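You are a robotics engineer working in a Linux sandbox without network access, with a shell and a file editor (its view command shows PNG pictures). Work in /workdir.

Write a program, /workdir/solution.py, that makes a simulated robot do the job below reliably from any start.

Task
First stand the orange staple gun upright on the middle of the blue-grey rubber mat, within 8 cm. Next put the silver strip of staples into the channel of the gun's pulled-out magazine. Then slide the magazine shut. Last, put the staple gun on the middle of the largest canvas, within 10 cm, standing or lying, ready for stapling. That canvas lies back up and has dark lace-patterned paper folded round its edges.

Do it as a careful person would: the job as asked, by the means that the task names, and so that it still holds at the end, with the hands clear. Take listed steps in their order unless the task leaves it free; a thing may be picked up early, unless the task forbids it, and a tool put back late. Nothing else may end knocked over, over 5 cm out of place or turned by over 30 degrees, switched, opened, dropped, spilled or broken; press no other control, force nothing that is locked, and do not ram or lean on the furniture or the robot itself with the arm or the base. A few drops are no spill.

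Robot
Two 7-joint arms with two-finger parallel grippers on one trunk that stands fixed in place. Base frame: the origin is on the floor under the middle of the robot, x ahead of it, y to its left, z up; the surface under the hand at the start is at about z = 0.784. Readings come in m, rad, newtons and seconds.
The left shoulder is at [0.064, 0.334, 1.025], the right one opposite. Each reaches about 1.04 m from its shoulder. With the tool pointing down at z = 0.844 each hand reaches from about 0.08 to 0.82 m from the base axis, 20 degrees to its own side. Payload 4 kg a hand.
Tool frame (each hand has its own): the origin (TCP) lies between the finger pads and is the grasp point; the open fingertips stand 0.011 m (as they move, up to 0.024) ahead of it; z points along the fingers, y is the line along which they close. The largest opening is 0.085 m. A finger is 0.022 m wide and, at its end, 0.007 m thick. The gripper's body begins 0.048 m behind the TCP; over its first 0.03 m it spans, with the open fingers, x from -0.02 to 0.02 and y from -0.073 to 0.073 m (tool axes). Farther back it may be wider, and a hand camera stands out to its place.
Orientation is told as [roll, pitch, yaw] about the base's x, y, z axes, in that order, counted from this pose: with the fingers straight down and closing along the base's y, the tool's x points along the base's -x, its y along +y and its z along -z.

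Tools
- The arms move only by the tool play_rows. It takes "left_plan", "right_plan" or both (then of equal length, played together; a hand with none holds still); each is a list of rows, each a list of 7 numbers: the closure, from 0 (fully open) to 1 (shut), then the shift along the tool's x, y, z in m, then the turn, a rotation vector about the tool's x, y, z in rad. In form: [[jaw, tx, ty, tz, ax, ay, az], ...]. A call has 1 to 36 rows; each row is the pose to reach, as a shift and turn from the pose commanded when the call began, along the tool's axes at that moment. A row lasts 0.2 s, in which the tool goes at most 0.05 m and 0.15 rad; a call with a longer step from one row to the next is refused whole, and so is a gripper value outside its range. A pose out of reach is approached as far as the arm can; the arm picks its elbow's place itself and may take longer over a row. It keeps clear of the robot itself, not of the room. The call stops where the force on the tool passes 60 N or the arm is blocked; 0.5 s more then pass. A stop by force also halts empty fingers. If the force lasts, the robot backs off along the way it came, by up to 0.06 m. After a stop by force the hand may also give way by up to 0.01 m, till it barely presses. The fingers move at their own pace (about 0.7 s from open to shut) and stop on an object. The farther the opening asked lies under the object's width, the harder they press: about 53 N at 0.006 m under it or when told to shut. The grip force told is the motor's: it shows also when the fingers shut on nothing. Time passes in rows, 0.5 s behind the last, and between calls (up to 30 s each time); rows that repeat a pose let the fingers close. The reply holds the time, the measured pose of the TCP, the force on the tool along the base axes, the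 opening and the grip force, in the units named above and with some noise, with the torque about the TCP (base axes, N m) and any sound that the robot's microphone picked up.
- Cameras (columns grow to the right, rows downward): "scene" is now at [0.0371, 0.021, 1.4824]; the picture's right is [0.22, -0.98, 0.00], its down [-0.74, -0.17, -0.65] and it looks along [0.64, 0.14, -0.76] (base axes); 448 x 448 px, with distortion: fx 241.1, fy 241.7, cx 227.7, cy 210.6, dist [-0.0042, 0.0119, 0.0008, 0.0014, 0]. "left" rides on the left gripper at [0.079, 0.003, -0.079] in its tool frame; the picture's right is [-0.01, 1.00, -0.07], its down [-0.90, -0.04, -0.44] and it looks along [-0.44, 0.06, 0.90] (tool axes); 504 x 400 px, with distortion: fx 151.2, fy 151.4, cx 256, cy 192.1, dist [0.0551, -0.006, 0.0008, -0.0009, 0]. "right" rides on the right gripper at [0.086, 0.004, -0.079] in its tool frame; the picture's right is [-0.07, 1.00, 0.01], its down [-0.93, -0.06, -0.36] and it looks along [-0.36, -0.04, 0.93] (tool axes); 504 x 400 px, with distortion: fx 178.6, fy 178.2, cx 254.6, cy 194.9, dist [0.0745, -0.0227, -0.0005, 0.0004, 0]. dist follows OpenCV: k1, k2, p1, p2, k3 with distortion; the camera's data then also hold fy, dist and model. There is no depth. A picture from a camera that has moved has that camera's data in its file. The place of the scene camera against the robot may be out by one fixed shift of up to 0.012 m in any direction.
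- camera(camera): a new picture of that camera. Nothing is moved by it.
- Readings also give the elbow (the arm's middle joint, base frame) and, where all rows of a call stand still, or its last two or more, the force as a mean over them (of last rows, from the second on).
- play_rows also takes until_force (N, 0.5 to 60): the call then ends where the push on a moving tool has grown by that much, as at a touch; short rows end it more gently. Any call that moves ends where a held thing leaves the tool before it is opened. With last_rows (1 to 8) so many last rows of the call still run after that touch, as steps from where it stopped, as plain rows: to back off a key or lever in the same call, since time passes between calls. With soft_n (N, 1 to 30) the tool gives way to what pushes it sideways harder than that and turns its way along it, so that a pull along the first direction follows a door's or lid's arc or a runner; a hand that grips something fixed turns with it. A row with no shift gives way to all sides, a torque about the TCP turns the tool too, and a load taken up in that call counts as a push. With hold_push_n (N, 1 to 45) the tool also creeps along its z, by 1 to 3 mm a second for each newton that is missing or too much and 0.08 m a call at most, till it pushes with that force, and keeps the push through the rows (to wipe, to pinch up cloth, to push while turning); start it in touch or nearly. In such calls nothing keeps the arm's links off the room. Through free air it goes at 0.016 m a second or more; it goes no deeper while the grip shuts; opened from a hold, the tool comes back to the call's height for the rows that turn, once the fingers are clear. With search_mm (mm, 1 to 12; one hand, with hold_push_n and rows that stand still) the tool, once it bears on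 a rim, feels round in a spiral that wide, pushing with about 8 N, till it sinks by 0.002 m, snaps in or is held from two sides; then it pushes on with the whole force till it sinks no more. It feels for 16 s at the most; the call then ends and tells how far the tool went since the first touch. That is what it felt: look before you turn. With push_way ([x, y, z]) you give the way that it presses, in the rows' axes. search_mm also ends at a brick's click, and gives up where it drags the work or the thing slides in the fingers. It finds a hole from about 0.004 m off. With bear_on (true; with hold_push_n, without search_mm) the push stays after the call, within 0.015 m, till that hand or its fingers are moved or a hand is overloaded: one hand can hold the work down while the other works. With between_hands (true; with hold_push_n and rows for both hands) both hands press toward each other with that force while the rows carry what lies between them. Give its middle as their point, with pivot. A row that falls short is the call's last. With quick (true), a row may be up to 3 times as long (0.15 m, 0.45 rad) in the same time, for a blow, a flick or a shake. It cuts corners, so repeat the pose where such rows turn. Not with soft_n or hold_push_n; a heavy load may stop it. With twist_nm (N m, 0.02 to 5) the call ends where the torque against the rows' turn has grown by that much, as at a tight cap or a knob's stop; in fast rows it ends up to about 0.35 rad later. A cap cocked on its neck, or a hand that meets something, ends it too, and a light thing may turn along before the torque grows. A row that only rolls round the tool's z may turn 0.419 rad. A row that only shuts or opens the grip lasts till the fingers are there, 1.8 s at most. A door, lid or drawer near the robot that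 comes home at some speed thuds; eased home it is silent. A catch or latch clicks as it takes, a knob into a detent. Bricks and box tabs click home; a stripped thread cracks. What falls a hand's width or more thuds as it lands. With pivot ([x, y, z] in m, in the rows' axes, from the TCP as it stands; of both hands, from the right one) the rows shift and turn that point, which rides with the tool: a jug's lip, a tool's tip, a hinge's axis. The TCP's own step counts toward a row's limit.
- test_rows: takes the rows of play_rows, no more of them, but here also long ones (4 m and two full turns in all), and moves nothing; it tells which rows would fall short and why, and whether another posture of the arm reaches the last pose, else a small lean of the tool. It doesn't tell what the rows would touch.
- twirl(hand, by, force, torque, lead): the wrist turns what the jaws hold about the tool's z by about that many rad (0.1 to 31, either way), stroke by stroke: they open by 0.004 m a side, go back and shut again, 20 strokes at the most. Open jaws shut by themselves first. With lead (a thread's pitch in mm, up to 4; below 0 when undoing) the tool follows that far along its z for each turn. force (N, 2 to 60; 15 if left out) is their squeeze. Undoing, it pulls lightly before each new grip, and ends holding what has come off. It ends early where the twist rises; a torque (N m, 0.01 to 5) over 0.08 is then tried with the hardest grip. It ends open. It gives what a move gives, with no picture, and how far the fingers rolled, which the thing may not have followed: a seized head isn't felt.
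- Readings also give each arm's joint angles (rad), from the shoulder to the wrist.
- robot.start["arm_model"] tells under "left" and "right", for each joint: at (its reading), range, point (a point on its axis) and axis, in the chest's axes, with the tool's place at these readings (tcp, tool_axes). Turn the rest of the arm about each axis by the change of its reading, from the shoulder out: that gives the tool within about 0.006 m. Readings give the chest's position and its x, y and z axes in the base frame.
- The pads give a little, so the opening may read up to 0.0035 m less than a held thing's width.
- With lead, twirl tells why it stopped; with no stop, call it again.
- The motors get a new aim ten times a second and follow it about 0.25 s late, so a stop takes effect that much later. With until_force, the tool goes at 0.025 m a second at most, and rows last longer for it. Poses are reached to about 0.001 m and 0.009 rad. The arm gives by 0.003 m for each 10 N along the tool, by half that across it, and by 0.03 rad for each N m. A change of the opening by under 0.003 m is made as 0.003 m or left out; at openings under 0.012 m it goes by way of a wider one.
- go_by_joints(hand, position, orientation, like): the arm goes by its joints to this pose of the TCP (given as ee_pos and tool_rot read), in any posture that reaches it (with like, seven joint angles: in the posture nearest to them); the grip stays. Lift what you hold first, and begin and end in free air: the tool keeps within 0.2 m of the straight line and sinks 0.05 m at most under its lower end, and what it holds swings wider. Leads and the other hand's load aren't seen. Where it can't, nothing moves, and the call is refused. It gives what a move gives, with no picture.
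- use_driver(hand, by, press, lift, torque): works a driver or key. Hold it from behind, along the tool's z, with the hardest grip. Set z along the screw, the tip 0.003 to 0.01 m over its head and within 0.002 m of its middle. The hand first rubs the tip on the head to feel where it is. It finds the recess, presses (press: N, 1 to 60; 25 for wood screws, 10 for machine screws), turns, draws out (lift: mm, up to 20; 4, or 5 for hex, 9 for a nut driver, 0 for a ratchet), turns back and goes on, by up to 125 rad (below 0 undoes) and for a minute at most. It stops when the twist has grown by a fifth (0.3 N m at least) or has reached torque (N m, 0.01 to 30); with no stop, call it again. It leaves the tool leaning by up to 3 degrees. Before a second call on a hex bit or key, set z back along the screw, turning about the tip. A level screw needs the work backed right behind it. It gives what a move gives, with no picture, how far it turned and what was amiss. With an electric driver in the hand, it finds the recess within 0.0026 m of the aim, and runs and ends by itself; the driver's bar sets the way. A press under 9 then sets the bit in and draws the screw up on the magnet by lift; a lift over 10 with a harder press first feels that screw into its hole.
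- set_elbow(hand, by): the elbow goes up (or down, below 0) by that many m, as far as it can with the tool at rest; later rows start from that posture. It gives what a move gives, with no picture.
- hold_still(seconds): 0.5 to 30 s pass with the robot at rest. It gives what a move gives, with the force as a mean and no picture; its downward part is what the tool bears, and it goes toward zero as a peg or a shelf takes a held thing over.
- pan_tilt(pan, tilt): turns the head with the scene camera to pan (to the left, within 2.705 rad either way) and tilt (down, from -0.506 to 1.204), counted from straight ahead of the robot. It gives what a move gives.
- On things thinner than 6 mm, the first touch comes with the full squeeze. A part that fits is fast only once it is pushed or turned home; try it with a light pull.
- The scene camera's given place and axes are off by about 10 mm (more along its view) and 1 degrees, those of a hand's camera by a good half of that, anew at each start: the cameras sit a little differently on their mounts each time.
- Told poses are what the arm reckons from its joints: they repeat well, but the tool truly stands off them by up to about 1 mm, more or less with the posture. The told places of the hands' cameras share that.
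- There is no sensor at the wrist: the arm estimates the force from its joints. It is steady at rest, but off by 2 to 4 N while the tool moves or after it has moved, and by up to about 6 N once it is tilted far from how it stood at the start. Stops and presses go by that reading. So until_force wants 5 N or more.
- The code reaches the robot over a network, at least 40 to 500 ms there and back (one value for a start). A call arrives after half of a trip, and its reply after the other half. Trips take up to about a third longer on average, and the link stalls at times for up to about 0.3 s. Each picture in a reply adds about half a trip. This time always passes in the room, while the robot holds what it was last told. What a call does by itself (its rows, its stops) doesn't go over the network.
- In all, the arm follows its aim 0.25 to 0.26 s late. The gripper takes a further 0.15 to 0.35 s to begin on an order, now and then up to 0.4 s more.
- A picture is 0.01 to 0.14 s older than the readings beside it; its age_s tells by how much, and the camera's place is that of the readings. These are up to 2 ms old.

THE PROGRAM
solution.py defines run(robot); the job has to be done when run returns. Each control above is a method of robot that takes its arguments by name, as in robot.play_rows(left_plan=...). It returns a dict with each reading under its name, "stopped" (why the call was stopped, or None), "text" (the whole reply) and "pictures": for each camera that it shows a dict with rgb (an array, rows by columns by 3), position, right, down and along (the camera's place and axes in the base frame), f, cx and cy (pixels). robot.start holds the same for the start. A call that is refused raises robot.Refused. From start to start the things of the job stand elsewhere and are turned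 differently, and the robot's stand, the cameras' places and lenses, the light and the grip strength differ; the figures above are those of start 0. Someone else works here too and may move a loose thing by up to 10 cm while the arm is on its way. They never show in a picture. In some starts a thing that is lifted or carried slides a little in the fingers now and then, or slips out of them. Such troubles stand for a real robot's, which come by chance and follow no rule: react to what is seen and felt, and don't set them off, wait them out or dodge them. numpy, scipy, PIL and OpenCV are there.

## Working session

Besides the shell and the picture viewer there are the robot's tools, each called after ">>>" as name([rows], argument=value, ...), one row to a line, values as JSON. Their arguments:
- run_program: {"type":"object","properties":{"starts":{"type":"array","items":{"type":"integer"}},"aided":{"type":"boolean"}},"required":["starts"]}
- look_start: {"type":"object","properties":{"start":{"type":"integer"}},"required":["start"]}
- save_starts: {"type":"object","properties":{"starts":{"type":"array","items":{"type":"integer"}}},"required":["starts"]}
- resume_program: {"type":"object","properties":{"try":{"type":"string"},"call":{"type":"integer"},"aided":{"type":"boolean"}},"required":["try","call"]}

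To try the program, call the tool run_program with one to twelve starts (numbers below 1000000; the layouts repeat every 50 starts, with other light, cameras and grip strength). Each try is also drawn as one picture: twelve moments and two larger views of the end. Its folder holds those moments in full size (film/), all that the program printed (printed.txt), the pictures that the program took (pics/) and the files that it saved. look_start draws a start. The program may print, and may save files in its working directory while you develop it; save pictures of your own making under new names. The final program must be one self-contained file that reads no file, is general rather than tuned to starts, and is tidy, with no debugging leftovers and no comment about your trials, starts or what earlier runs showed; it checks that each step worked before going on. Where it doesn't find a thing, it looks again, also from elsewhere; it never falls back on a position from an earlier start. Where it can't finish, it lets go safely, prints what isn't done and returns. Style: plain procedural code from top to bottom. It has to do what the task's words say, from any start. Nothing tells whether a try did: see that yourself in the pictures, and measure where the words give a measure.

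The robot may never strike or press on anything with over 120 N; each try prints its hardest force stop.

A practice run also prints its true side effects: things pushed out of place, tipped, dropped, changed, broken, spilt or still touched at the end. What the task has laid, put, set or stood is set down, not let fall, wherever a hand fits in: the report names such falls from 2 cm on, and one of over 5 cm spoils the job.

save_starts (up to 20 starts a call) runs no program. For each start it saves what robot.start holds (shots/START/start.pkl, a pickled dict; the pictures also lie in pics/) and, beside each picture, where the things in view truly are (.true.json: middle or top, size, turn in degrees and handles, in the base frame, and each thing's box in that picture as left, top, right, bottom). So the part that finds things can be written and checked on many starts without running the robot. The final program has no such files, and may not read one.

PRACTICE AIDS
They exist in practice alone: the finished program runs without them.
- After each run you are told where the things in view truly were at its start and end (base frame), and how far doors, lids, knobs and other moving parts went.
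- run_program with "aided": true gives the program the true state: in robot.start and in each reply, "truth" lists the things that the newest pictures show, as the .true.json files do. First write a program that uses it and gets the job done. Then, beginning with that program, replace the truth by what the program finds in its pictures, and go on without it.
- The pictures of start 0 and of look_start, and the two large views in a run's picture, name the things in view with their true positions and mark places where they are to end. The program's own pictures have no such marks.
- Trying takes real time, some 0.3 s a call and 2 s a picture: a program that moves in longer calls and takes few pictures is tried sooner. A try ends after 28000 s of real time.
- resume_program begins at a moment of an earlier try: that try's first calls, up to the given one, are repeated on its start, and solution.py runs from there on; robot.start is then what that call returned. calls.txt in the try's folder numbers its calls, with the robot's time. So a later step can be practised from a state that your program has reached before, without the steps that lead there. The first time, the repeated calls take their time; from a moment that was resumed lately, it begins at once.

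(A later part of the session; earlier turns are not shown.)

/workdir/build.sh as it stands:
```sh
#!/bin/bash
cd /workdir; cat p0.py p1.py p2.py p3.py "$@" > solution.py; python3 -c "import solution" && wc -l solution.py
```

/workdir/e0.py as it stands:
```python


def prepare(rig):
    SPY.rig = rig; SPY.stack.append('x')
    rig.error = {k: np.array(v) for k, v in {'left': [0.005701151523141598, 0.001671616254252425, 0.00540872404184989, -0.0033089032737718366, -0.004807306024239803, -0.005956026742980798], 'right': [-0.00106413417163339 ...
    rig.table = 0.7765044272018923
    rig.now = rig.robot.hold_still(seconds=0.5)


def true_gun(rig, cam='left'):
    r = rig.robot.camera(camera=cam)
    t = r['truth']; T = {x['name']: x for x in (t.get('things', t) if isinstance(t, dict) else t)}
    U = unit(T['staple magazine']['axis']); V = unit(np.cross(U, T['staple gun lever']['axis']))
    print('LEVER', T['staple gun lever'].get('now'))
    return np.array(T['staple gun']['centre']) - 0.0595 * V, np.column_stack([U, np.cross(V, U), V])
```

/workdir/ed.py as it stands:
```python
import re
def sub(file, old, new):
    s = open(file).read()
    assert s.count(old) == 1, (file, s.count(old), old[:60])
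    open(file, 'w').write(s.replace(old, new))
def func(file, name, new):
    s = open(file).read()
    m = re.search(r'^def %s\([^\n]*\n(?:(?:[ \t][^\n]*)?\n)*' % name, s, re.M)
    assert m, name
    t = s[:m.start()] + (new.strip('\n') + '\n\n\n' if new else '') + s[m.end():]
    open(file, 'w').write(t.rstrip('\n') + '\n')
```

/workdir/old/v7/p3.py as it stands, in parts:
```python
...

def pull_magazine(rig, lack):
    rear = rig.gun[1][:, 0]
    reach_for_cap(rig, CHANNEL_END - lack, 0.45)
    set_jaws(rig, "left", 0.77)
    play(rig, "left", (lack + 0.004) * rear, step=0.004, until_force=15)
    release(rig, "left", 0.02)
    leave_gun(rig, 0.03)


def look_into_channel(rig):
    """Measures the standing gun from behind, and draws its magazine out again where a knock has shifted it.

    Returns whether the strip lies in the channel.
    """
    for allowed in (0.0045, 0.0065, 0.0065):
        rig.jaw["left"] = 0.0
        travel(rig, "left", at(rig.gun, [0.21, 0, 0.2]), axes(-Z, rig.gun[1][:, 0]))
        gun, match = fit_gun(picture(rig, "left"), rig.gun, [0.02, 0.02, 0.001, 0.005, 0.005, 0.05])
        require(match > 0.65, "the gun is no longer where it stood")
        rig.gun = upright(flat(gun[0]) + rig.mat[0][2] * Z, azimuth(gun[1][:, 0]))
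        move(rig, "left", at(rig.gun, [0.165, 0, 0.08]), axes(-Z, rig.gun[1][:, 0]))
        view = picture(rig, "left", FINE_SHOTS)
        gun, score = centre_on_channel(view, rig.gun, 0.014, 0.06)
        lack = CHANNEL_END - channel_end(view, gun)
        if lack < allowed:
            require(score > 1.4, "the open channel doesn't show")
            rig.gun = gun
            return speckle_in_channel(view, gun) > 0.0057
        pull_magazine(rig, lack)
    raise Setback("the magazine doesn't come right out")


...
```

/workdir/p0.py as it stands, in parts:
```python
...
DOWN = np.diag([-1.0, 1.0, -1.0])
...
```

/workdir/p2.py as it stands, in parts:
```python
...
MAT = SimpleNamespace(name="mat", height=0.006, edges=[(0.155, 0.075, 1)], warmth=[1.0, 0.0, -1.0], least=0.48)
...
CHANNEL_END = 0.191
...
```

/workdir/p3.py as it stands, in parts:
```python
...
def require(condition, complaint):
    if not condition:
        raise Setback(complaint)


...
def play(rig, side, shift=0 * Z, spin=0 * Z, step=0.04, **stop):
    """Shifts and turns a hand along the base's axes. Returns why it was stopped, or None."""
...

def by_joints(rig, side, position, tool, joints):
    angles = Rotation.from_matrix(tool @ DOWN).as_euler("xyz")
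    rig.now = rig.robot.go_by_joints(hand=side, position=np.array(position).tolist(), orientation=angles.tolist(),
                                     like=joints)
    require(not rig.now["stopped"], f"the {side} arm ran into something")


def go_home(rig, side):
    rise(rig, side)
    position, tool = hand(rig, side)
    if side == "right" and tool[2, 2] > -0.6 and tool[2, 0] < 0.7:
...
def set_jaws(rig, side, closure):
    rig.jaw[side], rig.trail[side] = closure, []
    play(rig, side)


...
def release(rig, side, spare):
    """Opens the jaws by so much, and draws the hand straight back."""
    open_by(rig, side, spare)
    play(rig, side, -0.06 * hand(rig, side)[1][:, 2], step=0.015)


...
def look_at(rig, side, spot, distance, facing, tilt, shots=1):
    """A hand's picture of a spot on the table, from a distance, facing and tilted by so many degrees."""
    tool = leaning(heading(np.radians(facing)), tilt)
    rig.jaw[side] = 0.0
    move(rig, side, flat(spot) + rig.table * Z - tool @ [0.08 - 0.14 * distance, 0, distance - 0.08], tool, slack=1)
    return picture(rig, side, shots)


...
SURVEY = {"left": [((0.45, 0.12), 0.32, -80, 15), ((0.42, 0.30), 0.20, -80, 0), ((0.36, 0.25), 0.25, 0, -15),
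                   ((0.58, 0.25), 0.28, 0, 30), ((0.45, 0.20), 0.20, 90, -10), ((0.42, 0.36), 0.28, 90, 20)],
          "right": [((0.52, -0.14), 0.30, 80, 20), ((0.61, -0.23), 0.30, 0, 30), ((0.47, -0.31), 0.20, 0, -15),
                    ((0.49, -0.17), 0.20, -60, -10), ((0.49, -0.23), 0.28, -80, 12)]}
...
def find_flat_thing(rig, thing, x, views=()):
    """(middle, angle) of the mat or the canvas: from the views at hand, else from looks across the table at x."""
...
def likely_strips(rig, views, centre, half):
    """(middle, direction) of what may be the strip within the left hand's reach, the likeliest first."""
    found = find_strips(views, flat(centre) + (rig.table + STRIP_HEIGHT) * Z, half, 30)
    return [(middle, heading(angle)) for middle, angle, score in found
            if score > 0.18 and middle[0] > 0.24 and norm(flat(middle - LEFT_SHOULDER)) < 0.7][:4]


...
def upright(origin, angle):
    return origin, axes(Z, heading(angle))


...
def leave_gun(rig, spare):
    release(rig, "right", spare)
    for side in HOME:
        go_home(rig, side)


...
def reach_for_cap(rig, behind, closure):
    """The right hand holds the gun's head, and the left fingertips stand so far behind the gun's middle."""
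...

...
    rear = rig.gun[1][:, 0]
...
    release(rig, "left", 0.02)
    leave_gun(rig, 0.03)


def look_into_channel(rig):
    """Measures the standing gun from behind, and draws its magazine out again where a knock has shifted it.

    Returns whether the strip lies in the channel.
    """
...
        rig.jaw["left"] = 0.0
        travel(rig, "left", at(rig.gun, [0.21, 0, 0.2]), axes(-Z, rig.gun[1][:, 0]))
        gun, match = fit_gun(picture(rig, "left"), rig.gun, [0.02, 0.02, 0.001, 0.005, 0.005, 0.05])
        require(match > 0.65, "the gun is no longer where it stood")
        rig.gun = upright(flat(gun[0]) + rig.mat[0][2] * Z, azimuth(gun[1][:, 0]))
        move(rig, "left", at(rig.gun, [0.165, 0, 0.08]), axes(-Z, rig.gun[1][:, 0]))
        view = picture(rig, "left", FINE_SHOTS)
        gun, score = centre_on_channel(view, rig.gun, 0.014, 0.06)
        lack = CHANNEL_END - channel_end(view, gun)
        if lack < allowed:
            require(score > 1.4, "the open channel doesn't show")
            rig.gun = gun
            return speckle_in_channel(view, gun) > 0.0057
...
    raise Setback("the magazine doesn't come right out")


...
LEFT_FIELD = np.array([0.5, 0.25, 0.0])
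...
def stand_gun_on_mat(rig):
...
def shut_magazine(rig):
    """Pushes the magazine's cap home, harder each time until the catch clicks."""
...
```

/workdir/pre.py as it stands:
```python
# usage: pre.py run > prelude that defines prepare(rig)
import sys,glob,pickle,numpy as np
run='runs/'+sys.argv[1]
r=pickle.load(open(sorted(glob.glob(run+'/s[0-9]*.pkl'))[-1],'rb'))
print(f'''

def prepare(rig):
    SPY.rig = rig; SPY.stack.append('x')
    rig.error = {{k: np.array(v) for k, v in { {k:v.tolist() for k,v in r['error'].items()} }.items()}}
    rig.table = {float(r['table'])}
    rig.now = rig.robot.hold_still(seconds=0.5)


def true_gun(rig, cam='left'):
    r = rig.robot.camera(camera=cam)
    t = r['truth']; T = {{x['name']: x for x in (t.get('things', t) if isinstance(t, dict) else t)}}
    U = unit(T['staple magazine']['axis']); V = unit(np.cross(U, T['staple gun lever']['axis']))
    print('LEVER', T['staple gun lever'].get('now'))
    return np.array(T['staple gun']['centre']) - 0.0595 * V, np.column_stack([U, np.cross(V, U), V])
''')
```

```bash
cd /workdir && cat > /tmp/e.py <<'E'
from ed import *
func('p3.py','pull_magazine','''def pull_magazine(rig, lack, force):
    rear = rig.gun[1][:, 0]
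    reach_for_cap(rig, max(0.1, CHANNEL_END - lack), 0.45)
    set_jaws(rig, "left", 0.8)
    play(rig, "left", (lack + 0.004) * rear, step=0.004, until_force=force)
    release(rig, "left", 0.02)
    leave_gun(rig, 0.03)
''')
sub('p3.py','for allowed in (0.0045, 0.0065, 0.0065):','for allowed, force in ((0.0045, 15), (0.0065, 25), (0.0065, 45)):')
sub('p3.py','        pull_magazine(rig, lack)\n','        pull_magazine(rig, lack, force)\n')
E
PYTHONPATH=. python3 /tmp/e.py
grep -n -B6 -m1 "fit look_into" runs/054_start7209/printed.txt | cut -c1-100;  grep -n -B6 -m1 "fit look_into" runs/054_start7519/printed.txt | cut -c1-100
cat > e11.py <<'E'

_job = do_job
def do_job(rig):
    if not rig.views:
        prepare(rig)
        rig.views = [look_at(rig, 'left', *l) for l in SURVEY['left']]
        rig.gun = upright(np.array([0.45, 0.05, rig.table + 0.006]), 1.5)
        rig.strip = next(iter(likely_strips(rig, rig.views, LEFT_FIELD, 0.32)), None)
        go_home(rig, 'left')
        rig.mat = find_flat_thing(rig, MAT, 0.47, rig.views)
        stand_gun_on_mat(rig)
        for way in (0.075, 0.09, 0.099, None):
            look_into_channel(rig)
            print('WAY', way)
            if way:
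                rear = rig.gun[1][:, 0]
                reach_for_cap(rig, 0.215, 1.0)
                play(rig, 'left', -way * rear, step=0.005, until_force=10)
                play(rig, 'left', 0.06 * rear, step=0.02)
                leave_gun(rig, 0.03)
            else:
                shut_magazine(rig); rig.shut = False
    _job(rig)
E
python3 pre.py 054_start7519 > e0.py; ./build.sh dbg.py e0.py e11.py;  awk '$2>130 && $2<150' runs/054_start7519/calls.txt
```

```text
81-> follow/find_rectangle ([0.466  0.028  0.7844] 1.7453 0.4065) 0.5s
82-> do_job/follow ([0.466  0.028  0.7844] 1.7104) 0.9s
83-   73 go_by_ R t143 [0.4205, -0.3402, 1.0203] F[-0.6, -0.2, -0.4] o0.0852/0 q[-0.02  0.16  0.01  
84-   74 play_r L t146 [0.4787, 0.2167, 0.9876] F[0.0, 0.2, 0.2] o0.0852/0 q[ 0.7   0.38  0.62  1.64
85-   75 play_r L t147 [0.4785, 0.2168, 0.9831] F[0.2, -0.3, 0.4] o0.0852/0 q[ 0.7   0.39  0.62  1.6
86-   77 pic left TRUE ([0.466  0.008  0.7845] rpy[ 0.  0. 90.]) strip [0.334, 0.264, 0.782] -86.0/0
87:> fit look_into_channel (([0.4638 0.0081 0.7816] rpy[-0.6 -0.1 87.7]) 0.8508) guess ([0.4731 0.00
81-> follow/find_rectangle ([0.45   0.068  0.7825] 1.3265 0.5521) 0.6s
82-> do_job/follow ([0.458  0.072  0.7825] 1.3265) 0.9s
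83-   73 go_by_ R t153 [0.4203, -0.34, 1.0199] F[0.5, 2.3, 0.6] o0.0853/0 q[-0.01  0.16  0.02  1.77 
84-   74 play_r L t156 [0.4586, 0.2602, 0.986] F[3.6, 1.4, -2.1] o0.0853/0 q[ 0.59  0.31  0.56  1.73
85-   75 play_r L t157 [0.4596, 0.2601, 0.9818] F[2.7, -0.5, 1.0] o0.0853/0 q[ 0.61  0.32  0.58  1.7
86-   77 pic left TRUE ([0.46   0.053  0.7815] rpy[ 0.   0.  89.4]) strip [0.303, 0.129, 0.78] -153.
87:> fit look_into_channel (([0.4572 0.0533 0.7806] rpy[-0.6 -0.4 88.5]) 0.8416) guess ([0.4614 0.05
1400 solution.py
66 131.1 s play_rows
67 135.4 s go_by_joints
68 140.6 s go_by_joints
69 144.1 s go_by_joints
70 147.0 s play_rows
71 148.3 s hold_still
72 148.6 s camera
```

>>> resume_program(try="054_start7519", call=73, aided=true)

```text
start 7519: the program ran to its end; ended at 535 s after 209 calls; force stops 0; side effects: none; picture: runs/055_start7519/film.png
truly, at the start (base frame, m): staple gun middle [0.476, -0.217, 0.791], turned 165.0 degrees; iron rest top [0.456, 0.073, 0.781], turned -14.0 degrees; strip of staples middle [0.303, 0.129, 0.78], turned -153.0 degrees; staple channel top [0.42, -0.072, 0.794], turned 165.0 degrees; staple magazine middle [0.424, -0.055, 0.794], slid to 0.0949 (shut 0.0, open 0.095); large canvas middle [0.795, 0.039, 0.784], turned 76.0 degrees; silicone iron rest middle [0.456, 0.073, 0.779], turned -14.0 degrees; staple gun lever middle [0.553, -0.211, 0.789], turned to -0.0 degrees (shut 0.0, open 27.0)
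truly, at the end (base frame, m): staple gun middle [0.784, 0.048, 0.837], turned -62.0 degrees; iron rest top [0.456, 0.073, 0.781], turned -14.0 degrees; strip of staples middle [13.741, -30.773, -100.0], turned 180.0 degrees; staple channel top [0.829, 0.072, 0.78], turned -62.0 degrees; staple magazine middle [0.844, 0.08, 0.785], slid to 0.0 (shut 0.0, open 0.095); large canvas middle [0.795, 0.039, 0.784], turned 76.0 degrees; staple lifter middle [0.581, 0.498, 0.787], turned -6.0 degrees; staple box middle [0.525, 0.597, 0.786], turned -89.0 degrees; pine offcut middle [0.49, 0.729, 0.786], turned 37.0 degrees; small canvas middle [0.622, -0.627, 0.784], turned -86.0 degrees; teal dotted cotton middle [0.623, -0.627, 0.776], its own corners [[0.476, -0.5, 0.776], [0.495, -0.77, 0.776], [0.765, -0.753, 0.776], [0.747, -0.483, 0.777]], 100% lying open; sanding block middle [0.536, 0.838, 0.791], turned -5.0 degrees
truly, parts that move: staple magazine slides from 0 (shut) to 95 (open) mm: 94.9 at the start, -0 to 94.9 on the way, 0 at the end; staple gun lever turns from 0 (shut) to 27 (open) degrees: -0 at the start, -0 to -0 on the way, -0 at the end
```

```bash
cd /workdir && grep -E "WAY|channel_end|centre_on|Setback|^> fit look|play_r L.* (10|15|25|45) " runs/055_start7519/printed.txt | sed 's/q\[.*el/el/' | cut -c1-200 | head -50
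```

```text
> fit look_into_channel (([0.4553 0.0538 0.7806] rpy[-0.4 -0.4 87.4]) 0.8347) guess ([0.4612 0.0517 0.7805] rpy[-0.5 -0.4 89.9])
> look_into_channel/centre_on_channel (([0.4587 0.0536 0.7825] rpy[ 0.   0.  89.5]) 1.8286) 0.4s
> look_into_channel/channel_end 0.1920 0.0s
WAY 0.075
   45 play_r L t240 [0.4608, 0.2128, 0.8143] F[1.2, 1.5, 0.4] o0.0000/22 el1.37 10  
Setback while standing the gun on the mat: it found no way there; nothing moved
> fit look_into_channel (([0.4574 0.0522 0.7805] rpy[-0.4 -0.4 87.5]) 0.8356) guess ([0.4621 0.0515 0.7804] rpy[-0.5 -0.3 89.5])
> look_into_channel/centre_on_channel (([0.4502 0.0526 0.7825] rpy[ 0.   0.  84.1]) 0.2400) 0.3s
> look_into_channel/channel_end 0.1330 0.0s
   82 play_r L t311 [0.4672, 0.2654, 0.8145] F[1.9, -2.0, -0.3] o0.0236/22 el1.36 15  
> fit look_into_channel (([0.4602 0.0533 0.7834] rpy[-0.5  0.5 87.6]) 0.8153) guess ([0.4638 0.0496 0.7833] rpy[-0.4  0.5 87.4])
> look_into_channel/centre_on_channel (([0.4624 0.0532 0.7825] rpy[ 0.   0.  88.8]) 1.7869) 0.4s
> look_into_channel/channel_end 0.1920 0.0s
> seat_strip/centre_on_channel (([0.4622 0.0532 0.7809] rpy[ 0.   0.  88.8]) 1.6468) 0.0s
> fit look_into_channel (([0.459  0.0507 0.7812] rpy[ 0.1 -0.  87.3]) 0.8346) guess ([0.4622 0.0532 0.7809] rpy[ 0.   0.  88.8])
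> look_into_channel/centre_on_channel (([0.4633 0.0506 0.7825] rpy[ 0.   0.  89.1]) 1.6796) 0.4s
> look_into_channel/channel_end 0.1930 0.0s
   165 play_r L t432 [0.4655, 0.1789, 0.8154] F[0.3, 1.0, 0.2] o0.0000/19 el1.37 15  ['heard: click']
```

```bash
cd /workdir && grep -n -B2 -A5 "^REFUSED" runs/055_start7519/printed.txt | cut -c1-230; echo; python3 - <<'E'
import re,glob,collections
# durations of each kind of joint move
D=collections.defaultdict(list)
for f in glob.glob('runs/05[0-4]*/printed.txt'):
    last=None; pos={}
    for l in open(f):
        m=re.match(r'   \d+ (\S+) ([LR]) t(\d+) \[([^\]]*)\].* q\[([^\]]*)\]',l)
        if not m: continue
        p=[float(x) for x in m[4].split(',')]; t=int(m[3])
        if m[1]=='go_by_' and m[2] in pos:
            def nm(p):
                for n,q in (('homeR',(0.42,-0.34)),('homeL',(0.33,0.52)),('eo',(0.5,-0.36)),('o1',(0.7,-0.2)),('o2',(0.65,-0.34))):
                    if abs(p[0]-q[0])+abs(p[1]-q[1])<0.006: return n
                return 'x'
            D[nm(pos[m[2]]),nm(p)].append(t-last)
        last=t; pos[m[2]]=p
for k,v in D.items(): print(k,sorted(collections.Counter(v).items()))
E
```

```text
55-   50 go_by_ L t253 [0.33, 0.5198, 1.0198] F[3.4, -2.0, -0.1] o0.0000/22 q[-0.1   0.09  0.56  1.87 -0.05  1.2   0.68] el1.44   
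56-   51 play_r R t254 [0.4584, -0.0727, 0.988] F[2.2, 1.1, -2.5] o0.0583/0 q[-0.83  1.49 -1.72  1.98  0.79  0.62  0.7 ] el1.06   
57:REFUSED go_by_joints {'hand': 'right', 'position': [0.5, -0.36, 1.05], 'orientation': [0.0, 0.0, -1.5707963267948966], 'like': [-0.8, 0.65, -1.34, 1.43, 0.63, 1.55, 1.07]} it found no way there; nothing moved
58-Setback while standing the gun on the mat: it found no way there; nothing moved
59-> x/let_go None 0.0s
60-   52 go_by_ R t258 [0.4998, -0.3599, 1.0498] F[1.1, 1.2, 0.4] o0.0583/0 q[-0.79  0.63 -1.3   1.43  0.61  1.53  1.09] el1.37   
61-   53 go_by_ R t262 [0.4199, -0.3395, 1.0206] F[2.1, 2.3, 0.8] o0.0583/0 q[-0.03  0.16  0.    1.77  0.    1.21  0.03] el1.44   
62-> x/let_go None 0.0s

('x', 'homeL') [(1, 1), (2, 4), (5, 6), (6, 17), (7, 18), (8, 35), (9, 2)]
('x', 'o1') [(4, 20), (5, 16)]
('o1', 'o2') [(5, 29), (6, 7)]
('o2', 'homeR') [(3, 24), (4, 12)]
('x', 'homeR') [(4, 5), (5, 27), (6, 50), (7, 23), (8, 6), (9, 9), (10, 1)]
('homeR', 'eo') [(5, 1), (6, 11), (7, 16), (8, 3), (9, 3), (10, 1)]
('eo', 'x') [(2, 2), (3, 32), (4, 27), (5, 7), (6, 1), (8, 1)]
('x', 'eo') [(2, 1), (3, 15), (4, 23), (5, 13), (6, 16), (7, 20), (8, 12), (9, 3)]
('eo', 'homeR') [(4, 55), (5, 13)]
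```

```bash
cd /workdir && cat > /tmp/e.py <<'E'
from ed import *
func('p3.py','by_joints','''def by_joints(rig, side, position, tool, joints):
    """Goes to a posture. Where the robot finds no way there, it is asked to search once more."""
    angles = Rotation.from_matrix(tool @ DOWN).as_euler("xyz")
    order = dict(hand=side, position=np.array(position).tolist(), orientation=angles.tolist(), like=joints)
    try:
        rig.now = rig.robot.go_by_joints(**order)
    except rig.robot.Refused:
        rig.now = rig.robot.go_by_joints(**order)
    require(not rig.now["stopped"], f"the {side} arm ran into something")
''')
sub('e11.py','(0.075, 0.09, 0.099, None)','(0.09, 0.099, None)')
E
PYTHONPATH=. python3 /tmp/e.py; ./build.sh dbg.py e0.py e11.py
```

```text
1404 solution.py
```

>>> resume_program(try="054_start7519", call=73, aided=true)

```text
start 7519: the program ran to its end; ended at 780 s after 327 calls; force stops 0; side effects: none; picture: runs/056_start7519/film.png
truly, at the start (base frame, m): staple gun middle [0.476, -0.217, 0.791], turned 165.0 degrees; iron rest top [0.456, 0.073, 0.781], turned -14.0 degrees; strip of staples middle [0.303, 0.129, 0.78], turned -153.0 degrees; staple channel top [0.42, -0.072, 0.794], turned 165.0 degrees; staple magazine middle [0.424, -0.055, 0.794], slid to 0.0949 (shut 0.0, open 0.095); large canvas middle [0.795, 0.039, 0.784], turned 76.0 degrees; silicone iron rest middle [0.456, 0.073, 0.779], turned -14.0 degrees; staple gun lever middle [0.553, -0.211, 0.789], turned to -0.0 degrees (shut 0.0, open 27.0)
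truly, at the end (base frame, m): staple gun middle [0.781, 0.049, 0.837], turned -62.0 degrees; iron rest top [0.456, 0.073, 0.781], turned -14.0 degrees; strip of staples middle [13.741, -30.773, -100.0], turned 177.0 degrees; staple channel top [0.826, 0.073, 0.78], turned -62.0 degrees; staple magazine middle [0.841, 0.081, 0.785], slid to 0.0 (shut 0.0, open 0.095); large canvas middle [0.795, 0.039, 0.784], turned 76.0 degrees; staple lifter middle [0.581, 0.498, 0.787], turned -6.0 degrees; staple box middle [0.525, 0.597, 0.786], turned -89.0 degrees; pine offcut middle [0.49, 0.729, 0.786], turned 37.0 degrees; small canvas middle [0.622, -0.627, 0.784], turned -86.0 degrees; teal dotted cotton middle [0.623, -0.627, 0.776], its own corners [[0.476, -0.5, 0.776], [0.495, -0.77, 0.776], [0.765, -0.753, 0.776], [0.747, -0.483, 0.777]], 100% lying open; sanding block middle [0.536, 0.838, 0.791], turned -5.0 degrees
truly, parts that move: staple magazine slides from 0 (shut) to 95 (open) mm: 94.9 at the start, -0 to 95 on the way, 0 at the end; staple gun lever turns from 0 (shut) to 27 (open) degrees: -0 at the start, -0 to -0 on the way, -0 at the end
```

```bash
cd /workdir && grep -E "WAY|channel_end|Setback|REFUSED|^> fit look|play_r L.* (10|15|25|45) " runs/056_start7519/printed.txt | sed 's/q\[.*el/el/; s/ guess.*//' | cut -c1-200 | head -50
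```

```text
> fit look_into_channel (([0.4547 0.0534 0.7804] rpy[-0.5 -0.4 87.6]) 0.8424)
> look_into_channel/channel_end 0.1930 0.0s
WAY 0.09
   45 play_r L t239 [0.461, 0.198, 0.8146] F[1.4, -0.7, -0.5] o0.0000/20 el1.37 10  
> fit look_into_channel (([0.4565 0.0547 0.7833] rpy[-0.3  0.2 86.8]) 0.8339)
> look_into_channel/channel_end 0.0950 0.0s
   78 play_r L t303 [0.4669, 0.2576, 0.8152] F[2.4, -1.5, 0.9] o0.0239/23 el1.36 15 stopped in row 26 (left hand): the force on the tool changed by as muc 
> fit look_into_channel (([0.4578 0.0592 0.7832] rpy[-0.1  0.6 86.3]) 0.8267)
> look_into_channel/channel_end 0.1920 0.0s
WAY 0.099
   107 play_r L t361 [0.4656, 0.194, 0.8144] F[-0.7, -0.3, -0.5] o0.0000/21 el1.37 10  
> fit look_into_channel (([0.4624 0.0606 0.7833] rpy[ 0.1  0.1 87.7]) 0.8299)
> look_into_channel/channel_end 0.0950 0.0s
   139 play_r L t425 [0.4699, 0.2725, 0.8147] F[2.0, -13.0, -0.6] o0.0236/23 el1.36 15  
> fit look_into_channel (([0.4629 0.0602 0.783 ] rpy[ 0.1  0.2 86.5]) 0.8207)
> look_into_channel/channel_end 0.1910 0.0s
WAY None
   168 play_r L t485 [0.4713, 0.1867, 0.8158] F[0.6, 1.1, -0.1] o0.0000/19 el1.36 15  ['heard: click']
> fit look_into_channel (([0.4632 0.0595 0.7805] rpy[-0.5 -0.4 85.9]) 0.8419)
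> look_into_channel/channel_end 0.0950 0.0s
   205 play_r L t558 [0.4778, 0.2735, 0.8151] F[-1.0, -7.8, 1.8] o0.0239/22 el1.36 15  
> fit look_into_channel (([0.4635 0.0606 0.7836] rpy[-0.1  0.5 85.4]) 0.8237)
> look_into_channel/channel_end 0.1910 0.0s
> fit look_into_channel (([0.4641 0.0589 0.781 ] rpy[ 0.  -0.  86.1]) 0.8261)
> look_into_channel/channel_end 0.1930 0.0s
   284 play_r L t676 [0.4729, 0.1863, 0.8149] F[2.8, 0.7, 0.1] o0.0000/24 el1.36 15  ['heard: click']
```

```bash
cd /workdir && cp p?.py dbg.py old/v7/ && ./build.sh dbg.py
```

```text
1365 solution.py
```

>>> run_program(starts=[20000,20102,20203,20304,20406,20510,20611,20713,20817,20920,21021,21123], aided=true)

```text
start 20000: the program ran to its end; ended at 375 s after 197 calls; force stops 0; side effects: none; picture: runs/057_start20000/film.png
truly, at the start (base frame, m): staple gun middle [0.549, -0.161, 0.797], turned -153.0 degrees; iron rest top [0.451, 0.163, 0.789], turned -80.0 degrees; strip of staples middle [0.337, 0.401, 0.787], turned 62.0 degrees; staple channel top [0.478, -0.022, 0.797], turned -153.0 degrees; staple magazine middle [0.481, -0.004, 0.797], slid to 0.095 (shut 0.0, open 0.095); large canvas middle [0.913, 0.179, 0.792], turned -82.0 degrees; silicone iron rest middle [0.451, 0.163, 0.786], turned -80.0 degrees; staple gun lever middle [0.625, -0.148, 0.797], turned to -0.0 degrees (shut 0.0, open 27.0); staple lifter middle [0.596, 0.562, 0.795], turned -4.0 degrees; claw hammer middle [0.694, 0.469, 0.798], turned 11.0 degrees
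truly, at the end (base frame, m): staple gun middle [0.898, 0.146, 0.844], turned -39.0 degrees; iron rest top [0.448, 0.165, 0.789], turned -81.0 degrees; strip of staples middle [16.732, -29.277, -99.993], turned 180.0 degrees; staple channel top [0.93, 0.186, 0.788], turned -39.0 degrees; staple magazine middle [0.941, 0.199, 0.793], slid to 0.0 (shut 0.0, open 0.095); large canvas middle [0.913, 0.179, 0.792], turned -82.0 degrees; staple lifter middle [0.596, 0.562, 0.795], turned -4.0 degrees; staple box middle [0.505, 0.656, 0.793], turned -32.0 degrees; pine offcut middle [0.511, 0.768, 0.793], turned -6.0 degrees; silicone iron rest middle [0.448, 0.165, 0.786], turned -81.0 degrees; small canvas middle [0.736, -0.554, 0.792], turned -80.0 degrees; sanding block middle [0.441, 0.894, 0.798], turned 0.0 degrees; teal dotted cotton middle [0.736, -0.555, 0.784], its own corners [[0.578, -0.442, 0.784], [0.623, -0.709, 0.784], [0.891, -0.666, 0.784], [0.846, -0.399, 0.784]], 100% lying open
truly, parts that move: staple magazine slides from 0 (shut) to 95 (open) mm: 95 at the start, 0 to 95 on the way, 0 at the end; staple gun lever turns from 0 (shut) to 27 (open) degrees: -0 at the start, -0 to -0 on the way, -0 at the end

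start 20102: the program ran to its end; ended at 328 s after 191 calls; force stops 0; side effects: none; picture: runs/057_start20102/film.png
truly, at the start (base frame, m): staple gun middle [0.523, -0.202, 0.788], turned 166.0 degrees; iron rest top [0.438, 0.076, 0.779], turned 139.0 degrees; strip of staples middle [0.466, 0.299, 0.777], turned -24.0 degrees; staple channel top [0.466, -0.056, 0.791], turned 166.0 degrees; staple magazine middle [0.471, -0.039, 0.791], slid to 0.0949 (shut 0.0, open 0.095); large canvas middle [0.936, 0.154, 0.782], turned 177.0 degrees; staple gun lever middle [0.599, -0.196, 0.786], turned to -0.0 degrees (shut 0.0, open 27.0); silicone iron rest middle [0.438, 0.076, 0.776], turned 139.0 degrees
truly, at the end (base frame, m): staple gun middle [0.906, 0.133, 0.834], turned -40.0 degrees; iron rest top [0.437, 0.076, 0.779], turned 139.0 degrees; strip of staples middle [13.686, -30.802, -100.003], turned 4.0 degrees; staple channel top [0.939, 0.172, 0.778], turned -40.0 degrees; staple magazine middle [0.95, 0.185, 0.782], slid to 0.0 (shut 0.0, open 0.095); large canvas middle [0.936, 0.154, 0.782], turned 177.0 degrees; staple lifter middle [0.63, 0.503, 0.784], turned -2.0 degrees; staple box middle [0.565, 0.61, 0.783], turned -114.0 degrees; pine offcut middle [0.543, 0.765, 0.783], turned -34.0 degrees; small canvas middle [0.667, -0.612, 0.782], turned -86.0 degrees; teal dotted cotton middle [0.667, -0.613, 0.774], its own corners [[0.521, -0.485, 0.774], [0.539, -0.755, 0.774], [0.81, -0.738, 0.774], [0.792, -0.469, 0.774]], 100% lying open
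truly, parts that move: staple magazine slides from 0 (shut) to 95 (open) mm: 94.9 at the start, -0 to 94.9 on the way, 0 at the end; staple gun lever turns from 0 (shut) to 27 (open) degrees: -0 at the start, -0 to -0 on the way, -0 at the end

start 20203: the program ran to its end; ended at 361 s after 189 calls; force stops 0; side effects: none; picture: runs/057_start20203/film.png
truly, at the start (base frame, m): staple gun middle [0.504, -0.235, 0.803], turned 163.0 degrees; iron rest top [0.414, -0.015, 0.791], turned -6.0 degrees; strip of staples middle [0.32, 0.171, 0.79], turned -49.0 degrees; staple channel top [0.441, -0.092, 0.81], turned 163.0 degrees; staple magazine middle [0.445, -0.075, 0.81], slid to 0.095 (shut 0.0, open 0.095); large canvas middle [0.748, -0.145, 0.794], turned 7.0 degrees; staple gun lever middle [0.58, -0.226, 0.798], turned to -0.0 degrees (shut 0.0, open 27.0); silicone iron rest middle [0.414, -0.015, 0.789], turned -6.0 degrees; black lace paper middle [0.749, -0.143, 0.79], its own corners [[0.633, -0.313, 0.803], [0.918, -0.268, 0.808], [0.881, 0.026, 0.786], [0.595, -0.01, 0.805]], 86% lying open
truly, at the end (base frame, m): staple gun middle [0.722, -0.152, 0.847], turned -49.0 degrees; iron rest top [0.412, -0.016, 0.791], turned -6.0 degrees; strip of staples middle [15.122, -30.168, -99.99], turned -1.0 degrees; staple channel top [0.76, -0.118, 0.791], turned -49.0 degrees; staple magazine middle [0.773, -0.107, 0.795], slid to 0.0 (shut 0.0, open 0.095); large canvas middle [0.748, -0.145, 0.794], turned 7.0 degrees; staple box middle [0.5, 0.576, 0.796], turned -50.0 degrees; staple lifter middle [0.579, 0.475, 0.797], turned 18.0 degrees; pine offcut middle [0.507, 0.741, 0.796], turned -15.0 degrees; staple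 gun lever middle [0.726, -0.148, 0.924], turned to -0.0 degrees (shut 0.0, open 27.0); silicone iron rest middle [0.412, -0.016, 0.789], turned -6.0 degrees; sanding block middle [0.518, 0.822, 0.801], turned -2.0 degrees; black lace paper middle [0.749, -0.143, 0.79], its own corners [[0.633, -0.313, 0.803], [0.918, -0.269, 0.808], [0.881, 0.026, 0.786], [0.595, -0.01, 0.805]], 87% lying open; small canvas middle [0.669, -0.638, 0.795], turned -83.0 degrees
truly, parts that move: staple magazine slides from 0 (shut) to 95 (open) mm: 95 at the start, -0 to 95 on the way, 0 at the end; staple gun lever turns from 0 (shut) to 27 (open) degrees: -0 at the start, -0 to -0 on the way, -0 at the end

start 20304: the program ran to its end; ended at 344 s after 191 calls; force stops 0; side effects: none; picture: runs/057_start20304/film.png
truly, at the start (base frame, m): staple gun middle [0.503, -0.289, 0.801], turned 161.0 degrees; iron rest top [0.353, -0.088, 0.791], turned 101.0 degrees; strip of staples middle [0.472, 0.324, 0.79], turned 43.0 degrees; staple channel top [0.456, -0.14, 0.804], turned 161.0 degrees; staple magazine middle [0.462, -0.123, 0.804], slid to 0.0948 (shut 0.0, open 0.095); large canvas middle [0.833, 0.012, 0.794], turned -63.0 degrees; staple gun lever middle [0.58, -0.288, 0.799], turned to -0.0 degrees (shut 0.0, open 27.0); silicone iron rest middle [0.353, -0.088, 0.789], turned 101.0 degrees; staple lifter middle [0.596, 0.425, 0.797], turned -2.0 degrees
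truly, at the end (base frame, m): staple gun middle [0.834, 0.007, 0.847], turned -86.0 degrees; iron rest top [0.353, -0.088, 0.791], turned 101.0 degrees; strip of staples middle [13.977, -30.751, -99.99], turned 0.0 degrees; staple magazine middle [0.902, 0.012, 0.795], slid to 0.0 (shut 0.0, open 0.095); large canvas middle [0.833, 0.012, 0.794], turned -63.0 degrees; staple box middle [0.531, 0.527, 0.796], turned -73.0 degrees; staple lifter middle [0.596, 0.425, 0.797], turned -2.0 degrees; pine offcut middle [0.549, 0.651, 0.796], turned 29.0 degrees; silicone iron rest middle [0.353, -0.088, 0.789], turned 101.0 degrees; sanding block middle [0.561, 0.771, 0.801], turned -4.0 degrees
truly, parts that move: staple magazine slides from 0 (shut) to 95 (open) mm: 94.8 at the start, -0 to 94.8 on the way, 0 at the end; staple gun lever turns from 0 (shut) to 27 (open) degrees: -0 at the start, -0 to -0 on the way, -0 at the end

start 20406: the program ran to its end; ended at 338 s after 202 calls; force stops 0; side effects: none; picture: runs/057_start20406/film.png
truly, at the start (base frame, m): staple gun middle [0.579, -0.359, 0.798], turned 166.0 degrees; iron rest top [0.531, -0.123, 0.789], turned 80.0 degrees; strip of staples middle [0.343, 0.308, 0.787], turned 14.0 degrees; staple channel top [0.52, -0.214, 0.801], turned 166.0 degrees; staple magazine middle [0.524, -0.197, 0.801], slid to 0.0949 (shut 0.0, open 0.095); large canvas middle [0.935, -0.032, 0.792], turned -169.0 degrees; silicone iron rest middle [0.531, -0.123, 0.786], turned 80.0 degrees; staple gun lever middle [0.656, -0.352, 0.796], turned to -0.0 degrees (shut 0.0, open 27.0); staple lifter middle [0.686, 0.362, 0.794], turned 0.0 degrees
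truly, at the end (base frame, m): staple gun middle [0.925, -0.041, 0.844], turned -46.0 degrees; iron rest top [0.531, -0.123, 0.789], turned 80.0 degrees; strip of staples middle [14.291, -30.717, -99.993], turned 1.0 degrees; staple channel top [0.962, -0.005, 0.788], turned -46.0 degrees; staple magazine middle [0.974, 0.007, 0.792], slid to 0.0 (shut 0.0, open 0.095); large canvas middle [0.935, -0.032, 0.792], turned -169.0 degrees; silicone iron rest middle [0.531, -0.123, 0.786], turned 80.0 degrees; pine offcut middle [0.583, 0.588, 0.793], turned 29.0 degrees; staple box middle [0.603, 0.452, 0.793], turned -82.0 degrees; sanding block middle [0.623, 0.697, 0.798], turned -4.0 degrees; staple lifter middle [0.686, 0.362, 0.794], turned 0.0 degrees
truly, parts that move: staple magazine slides from 0 (shut) to 95 (open) mm: 94.9 at the start, 0 to 94.9 on the way, 0 at the end; staple gun lever turns from 0 (shut) to 27 (open) degrees: -0 at the start, -0 to -0 on the way, -0 at the end

start 20510: the program ran to its end; ended at 429 s after 236 calls; force stops 0; side effects: none; picture: runs/057_start20510/film.png
truly, at the start (base frame, m): staple gun middle [0.544, -0.19, 0.793], turned -154.0 degrees; iron rest top [0.347, -0.011, 0.785], turned 12.0 degrees; strip of staples middle [0.282, 0.249, 0.783], turned -171.0 degrees; staple channel top [0.476, -0.05, 0.793], turned -154.0 degrees; staple magazine middle [0.479, -0.032, 0.793], slid to 0.095 (shut 0.0, open 0.095); large canvas middle [0.832, 0.109, 0.788], turned -65.0 degrees; staple gun lever middle [0.621, -0.178, 0.793], turned to -0.0 degrees (shut 0.0, open 27.0); silicone iron rest middle [0.347, -0.011, 0.782], turned 12.0 degrees
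truly, at the end (base frame, m): staple gun middle [0.83, 0.103, 0.84], turned -35.0 degrees; iron rest top [0.346, -0.011, 0.785], turned 12.0 degrees; strip of staples middle [0.859, 0.144, 0.79], turned 148.0 degrees; staple channel top [0.859, 0.145, 0.784], turned -35.0 degrees; staple magazine middle [0.869, 0.159, 0.788], slid to 0.0 (shut 0.0, open 0.095); large canvas middle [0.832, 0.109, 0.788], turned -65.0 degrees; staple box middle [0.521, 0.606, 0.789], turned -89.0 degrees; staple lifter middle [0.599, 0.52, 0.79], turned 9.0 degrees; pine offcut middle [0.52, 0.747, 0.789], turned -21.0 degrees; silicone iron rest middle [0.346, -0.011, 0.782], turned 12.0 degrees
truly, parts that move: staple magazine slides from 0 (shut) to 95 (open) mm: 95 at the start, 0 to 95 on the way, 0 at the end; staple gun lever turns from 0 (shut) to 27 (open) degrees: -0 at the start, -0 to -0 on the way, -0 at the end

start 20611: the program ran to its end; ended at 310 s after 188 calls; force stops 0; side effects: none; picture: runs/057_start20611/film.png
truly, at the start (base frame, m): staple gun middle [0.469, -0.328, 0.799], turned -164.0 degrees; iron rest top [0.456, -0.032, 0.791], turned 83.0 degrees; strip of staples middle [0.281, 0.117, 0.789], turned -19.0 degrees; staple channel top [0.425, -0.177, 0.799], turned -164.0 degrees; staple magazine middle [0.431, -0.161, 0.799], slid to 0.095 (shut 0.0, open 0.095); large canvas middle [0.934, -0.033, 0.794], turned -99.0 degrees; staple gun lever middle [0.546, -0.328, 0.799], turned to -0.0 degrees (shut 0.0, open 27.0); silicone iron rest middle [0.456, -0.032, 0.788], turned 83.0 degrees; claw hammer middle [0.681, 0.256, 0.8], turned -1.0 degrees; staple lifter middle [0.635, 0.38, 0.796], turned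 -12.0 degrees
truly, at the end (base frame, m): staple gun middle [0.933, -0.047, 0.846], turned -52.0 degrees; iron rest top [0.456, -0.033, 0.791], turned 83.0 degrees; strip of staples middle [10.988, -31.934, -99.991], turned -1.0 degrees; staple channel top [0.973, -0.015, 0.79], turned -52.0 degrees; staple magazine middle [0.987, -0.004, 0.794], slid to 0.0 (shut 0.0, open 0.095); large canvas middle [0.934, -0.033, 0.794], turned -99.0 degrees; staple box middle [0.59, 0.476, 0.795], turned -126.0 degrees; staple lifter middle [0.635, 0.38, 0.796], turned -12.0 degrees; pine offcut middle [0.608, 0.621, 0.795], turned -5.0 degrees; silicone iron rest middle [0.456, -0.033, 0.788], turned 83.0 degrees; sanding block middle [0.622, 0.719, 0.8], turned -10.0 degrees
truly, parts that move: staple magazine slides from 0 (shut) to 95 (open) mm: 95 at the start, 0 to 95 on the way, 0 at the end; staple gun lever turns from 0 (shut) to 27 (open) degrees: -0 at the start, -0 to -0 on the way, -0 at the end

start 20713: the program ran to its end; ended at 406 s after 220 calls; force stops 0; side effects: none; picture: runs/057_start20713/film.png
truly, at the start (base frame, m): staple gun middle [0.567, -0.165, 0.786], turned -155.0 degrees; iron rest top [0.46, 0.19, 0.777], turned -86.0 degrees; strip of staples middle [0.361, 0.324, 0.776], turned 125.0 degrees; staple channel top [0.501, -0.023, 0.786], turned -155.0 degrees; staple magazine middle [0.505, -0.005, 0.786], slid to 0.095 (shut 0.0, open 0.095); large canvas middle [0.814, 0.085, 0.78], turned -78.0 degrees; silicone iron rest middle [0.46, 0.19, 0.775], turned -86.0 degrees; staple gun lever middle [0.643, -0.154, 0.785], turned to -0.0 degrees (shut 0.0, open 27.0); staple lifter middle [0.634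, 0.555, 0.783], turned -6.0 degrees; black lace paper middle [0.816, 0.084, 0.776], its own corners [[0.636, 0.184, 0.789], [0.707, -0.095, 0.794], [0.996, -0.032, 0.772], [0.934, 0.25, 0.791]], 86% lying open; claw hammer middle [0.725, 0.412, 0.787], turned 17.0 degrees
truly, at the end (base frame, m): staple gun middle [0.814, 0.078, 0.833], turned -36.0 degrees; iron rest top [0.46, 0.191, 0.777], turned -86.0 degrees; strip of staples middle [15.692, -29.844, -100.004], turned 180.0 degrees; staple channel top [0.844, 0.12, 0.777], turned -36.0 degrees; staple magazine middle [0.854, 0.134, 0.781], slid to 0.0 (shut 0.0, open 0.095); large canvas middle [0.814, 0.085, 0.78], turned -78.0 degrees; staple lifter middle [0.634, 0.555, 0.783], turned -6.0 degrees; staple box middle [0.568, 0.652, 0.782], turned -76.0 degrees; pine offcut middle [0.502, 0.79, 0.782], turned 31.0 degrees; silicone iron rest middle [0.46, 0.191, 0.775], turned -86.0 degrees
truly, parts that move: staple magazine slides from 0 (shut) to 95 (open) mm: 95 at the start, -0 to 95 on the way, 0 at the end; staple gun lever turns from 0 (shut) to 27 (open) degrees: -0 at the start, -0 to -0 on the way, -0 at the end

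start 20817: the program ran to its end; ended at 316 s after 189 calls; force stops 0; side effects: none; picture: runs/057_start20817/film.png
truly, at the start (base frame, m): staple gun middle [0.526, -0.246, 0.796], turned 164.0 degrees; iron rest top [0.375, 0.029, 0.787], turned 32.0 degrees; strip of staples middle [0.679, 0.245, 0.785], turned 94.0 degrees; staple channel top [0.472, -0.099, 0.799], turned 164.0 degrees; staple magazine middle [0.477, -0.082, 0.799], slid to 0.0949 (shut 0.0, open 0.095); large canvas middle [0.847, -0.08, 0.79], turned 177.0 degrees; staple gun lever middle [0.603, -0.242, 0.794], turned to -0.0 degrees (shut 0.0, open 27.0); silicone iron rest middle [0.375, 0.029, 0.784], turned 32.0 degrees
truly, at the end (base frame, m): staple gun middle [0.839, -0.089, 0.842], turned -47.0 degrees; iron rest top [0.372, 0.029, 0.787], turned 31.0 degrees; strip of staples middle [13.074, -31.103, -99.995], turned 178.0 degrees; staple channel top [0.876, -0.054, 0.786], turned -47.0 degrees; staple magazine middle [0.889, -0.043, 0.79], slid to 0.0 (shut 0.0, open 0.095); large canvas middle [0.847, -0.08, 0.79], turned 177.0 degrees; staple box middle [0.591, 0.557, 0.791], turned -117.0 degrees; staple lifter middle [0.646, 0.462, 0.793], turned -2.0 degrees; pine offcut middle [0.593, 0.727, 0.791], turned -19.0 degrees; silicone iron rest middle [0.372, 0.029, 0.784], turned 31.0 degrees
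truly, parts that move: staple magazine slides from 0 (shut) to 95 (open) mm: 94.9 at the start, 0 to 94.9 on the way, 0 at the end; staple gun lever turns from 0 (shut) to 27 (open) degrees: -0 at the start, -0 to -0 on the way, -0 at the end

start 20920: the program ran to its end; ended at 333 s after 191 calls; force stops 0; side effects: none; picture: runs/057_start20920/film.png
truly, at the start (base frame, m): staple gun middle [0.513, -0.287, 0.797], turned 162.0 degrees; iron rest top [0.396, -0.034, 0.787], turned 76.0 degrees; strip of staples middle [0.413, 0.287, 0.786], turned -170.0 degrees; staple channel top [0.463, -0.139, 0.8], turned 162.0 degrees; staple magazine middle [0.468, -0.123, 0.8], slid to 0.0948 (shut 0.0, open 0.095); large canvas middle [0.845, -0.04, 0.79], turned 92.0 degrees; staple gun lever middle [0.59, -0.284, 0.795], turned to -0.0 degrees (shut 0.0, open 27.0); silicone iron rest middle [0.396, -0.034, 0.785], turned 76.0 degrees; staple lifter middle [0.675, 0.423, 0.793], turned -10.0 degrees
truly, at the end (base frame, m): staple gun middle [0.838, -0.034, 0.843], turned -44.0 degrees; iron rest top [0.396, -0.034, 0.787], turned 76.0 degrees; strip of staples middle [11.284, -31.804, -99.994], turned -178.0 degrees; staple channel top [0.874, 0.003, 0.786], turned -44.0 degrees; staple magazine middle [0.885, 0.015, 0.791], slid to 0.0 (shut 0.0, open 0.095); large canvas middle [0.845, -0.04, 0.79], turned 92.0 degrees; pine offcut middle [0.577, 0.684, 0.792], turned -45.0 degrees; staple box middle [0.624, 0.522, 0.792], turned -61.0 degrees; silicone iron rest middle [0.396, -0.034, 0.785], turned 76.0 degrees; staple lifter middle [0.675, 0.423, 0.793], turned -10.0 degrees
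truly, parts that move: staple magazine slides from 0 (shut) to 95 (open) mm: 94.8 at the start, -0 to 94.8 on the way, 0 at the end; staple gun lever turns from 0 (shut) to 27 (open) degrees: -0 at the start, -0 to -0 on the way, -0 at the end

start 21021: the program ran to its end; ended at 324 s after 181 calls; force stops 0; side effects: none; picture: runs/057_start21021/film.png
truly, at the start (base frame, m): staple gun middle [0.487, -0.198, 0.802], turned 165.0 degrees; iron rest top [0.428, 0.104, 0.793], turned -153.0 degrees; strip of staples middle [0.303, 0.326, 0.791], turned -56.0 degrees; staple channel top [0.429, -0.053, 0.805], turned 165.0 degrees; staple magazine middle [0.434, -0.036, 0.805], slid to 0.095 (shut 0.0, open 0.095); large canvas middle [0.788, 0.107, 0.796], turned -73.0 degrees; staple gun lever middle [0.564, -0.191, 0.8], turned to -0.0 degrees (shut 0.0, open 27.0); silicone iron rest middle [0.428, 0.104, 0.79], turned -153.0 degrees
truly, at the end (base frame, m): staple gun middle [0.786, 0.1, 0.848], turned -34.0 degrees; iron rest top [0.428, 0.104, 0.793], turned -153.0 degrees; strip of staples middle [13.925, -30.678, -99.989], turned 1.0 degrees; staple channel top [0.815, 0.142, 0.792], turned -34.0 degrees; staple magazine middle [0.824, 0.156, 0.796], slid to 0.0 (shut 0.0, open 0.095); large canvas middle [0.788, 0.107, 0.796], turned -73.0 degrees; staple lifter middle [0.584, 0.511, 0.798], turned -4.0 degrees; staple box middle [0.523, 0.622, 0.797], turned -94.0 degrees; pine offcut middle [0.479, 0.766, 0.797], turned 17.0 degrees; small canvas middle [0.635, -0.607, 0.796], turned -85.0 degrees; teal dotted cotton middle [0.635, -0.607, 0.788], its own corners [[0.488, -0.481, 0.788], [0.508, -0.75,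 0.788], [0.779, -0.732, 0.788], [0.759, -0.462, 0.788]], 100% lying open
truly, parts that move: staple magazine slides from 0 (shut) to 95 (open) mm: 95 at the start, 0 to 95 on the way, 0 at the end; staple gun lever turns from 0 (shut) to 27 (open) degrees: -0 at the start, -0 to -0 on the way, -0 at the end

start 21123: the program ran to its end; ended at 321 s after 187 calls; force stops 0; side effects: none; picture: runs/057_start21123/film.png
truly, at the start (base frame, m): staple gun middle [0.494, -0.276, 0.8], turned 163.0 degrees; iron rest top [0.388, -0.056, 0.791], turned 97.0 degrees; strip of staples middle [0.594, 0.134, 0.789], turned -30.0 degrees; staple channel top [0.442, -0.128, 0.803], turned 163.0 degrees; staple magazine middle [0.447, -0.111, 0.803], slid to 0.0949 (shut 0.0, open 0.095); large canvas middle [0.837, -0.01, 0.794], turned 157.0 degrees; staple gun lever middle [0.571, -0.272, 0.798], turned to -0.0 degrees (shut 0.0, open 27.0); silicone iron rest middle [0.388, -0.056, 0.788], turned 97.0 degrees
truly, at the end (base frame, m): staple gun middle [0.822, -0.011, 0.846], turned -67.0 degrees; iron rest top [0.388, -0.056, 0.791], turned 97.0 degrees; strip of staples middle [12.702, -31.268, -99.991], turned -1.0 degrees; staple channel top [0.869, 0.009, 0.79], turned -67.0 degrees; staple magazine middle [0.884, 0.015, 0.794], slid to 0.0 (shut 0.0, open 0.095); large canvas middle [0.837, -0.011, 0.794], turned 157.0 degrees; staple box middle [0.553, 0.536, 0.795], turned -118.0 degrees; staple lifter middle [0.623, 0.436, 0.796], turned -8.0 degrees; pine offcut middle [0.582, 0.654, 0.795], turned 1.0 degrees; silicone iron rest middle [0.388, -0.056, 0.788], turned 97.0 degrees; sanding block middle [0.59, 0.777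, 0.8], turned -7.0 degrees
truly, parts that move: staple magazine slides from 0 (shut) to 95 (open) mm: 94.9 at the start, 0 to 94.9 on the way, 0 at the end; staple gun lever turns from 0 (shut) to 27 (open) degrees: -0 at the start, -0 to -0 on the way, -0 at the end
```

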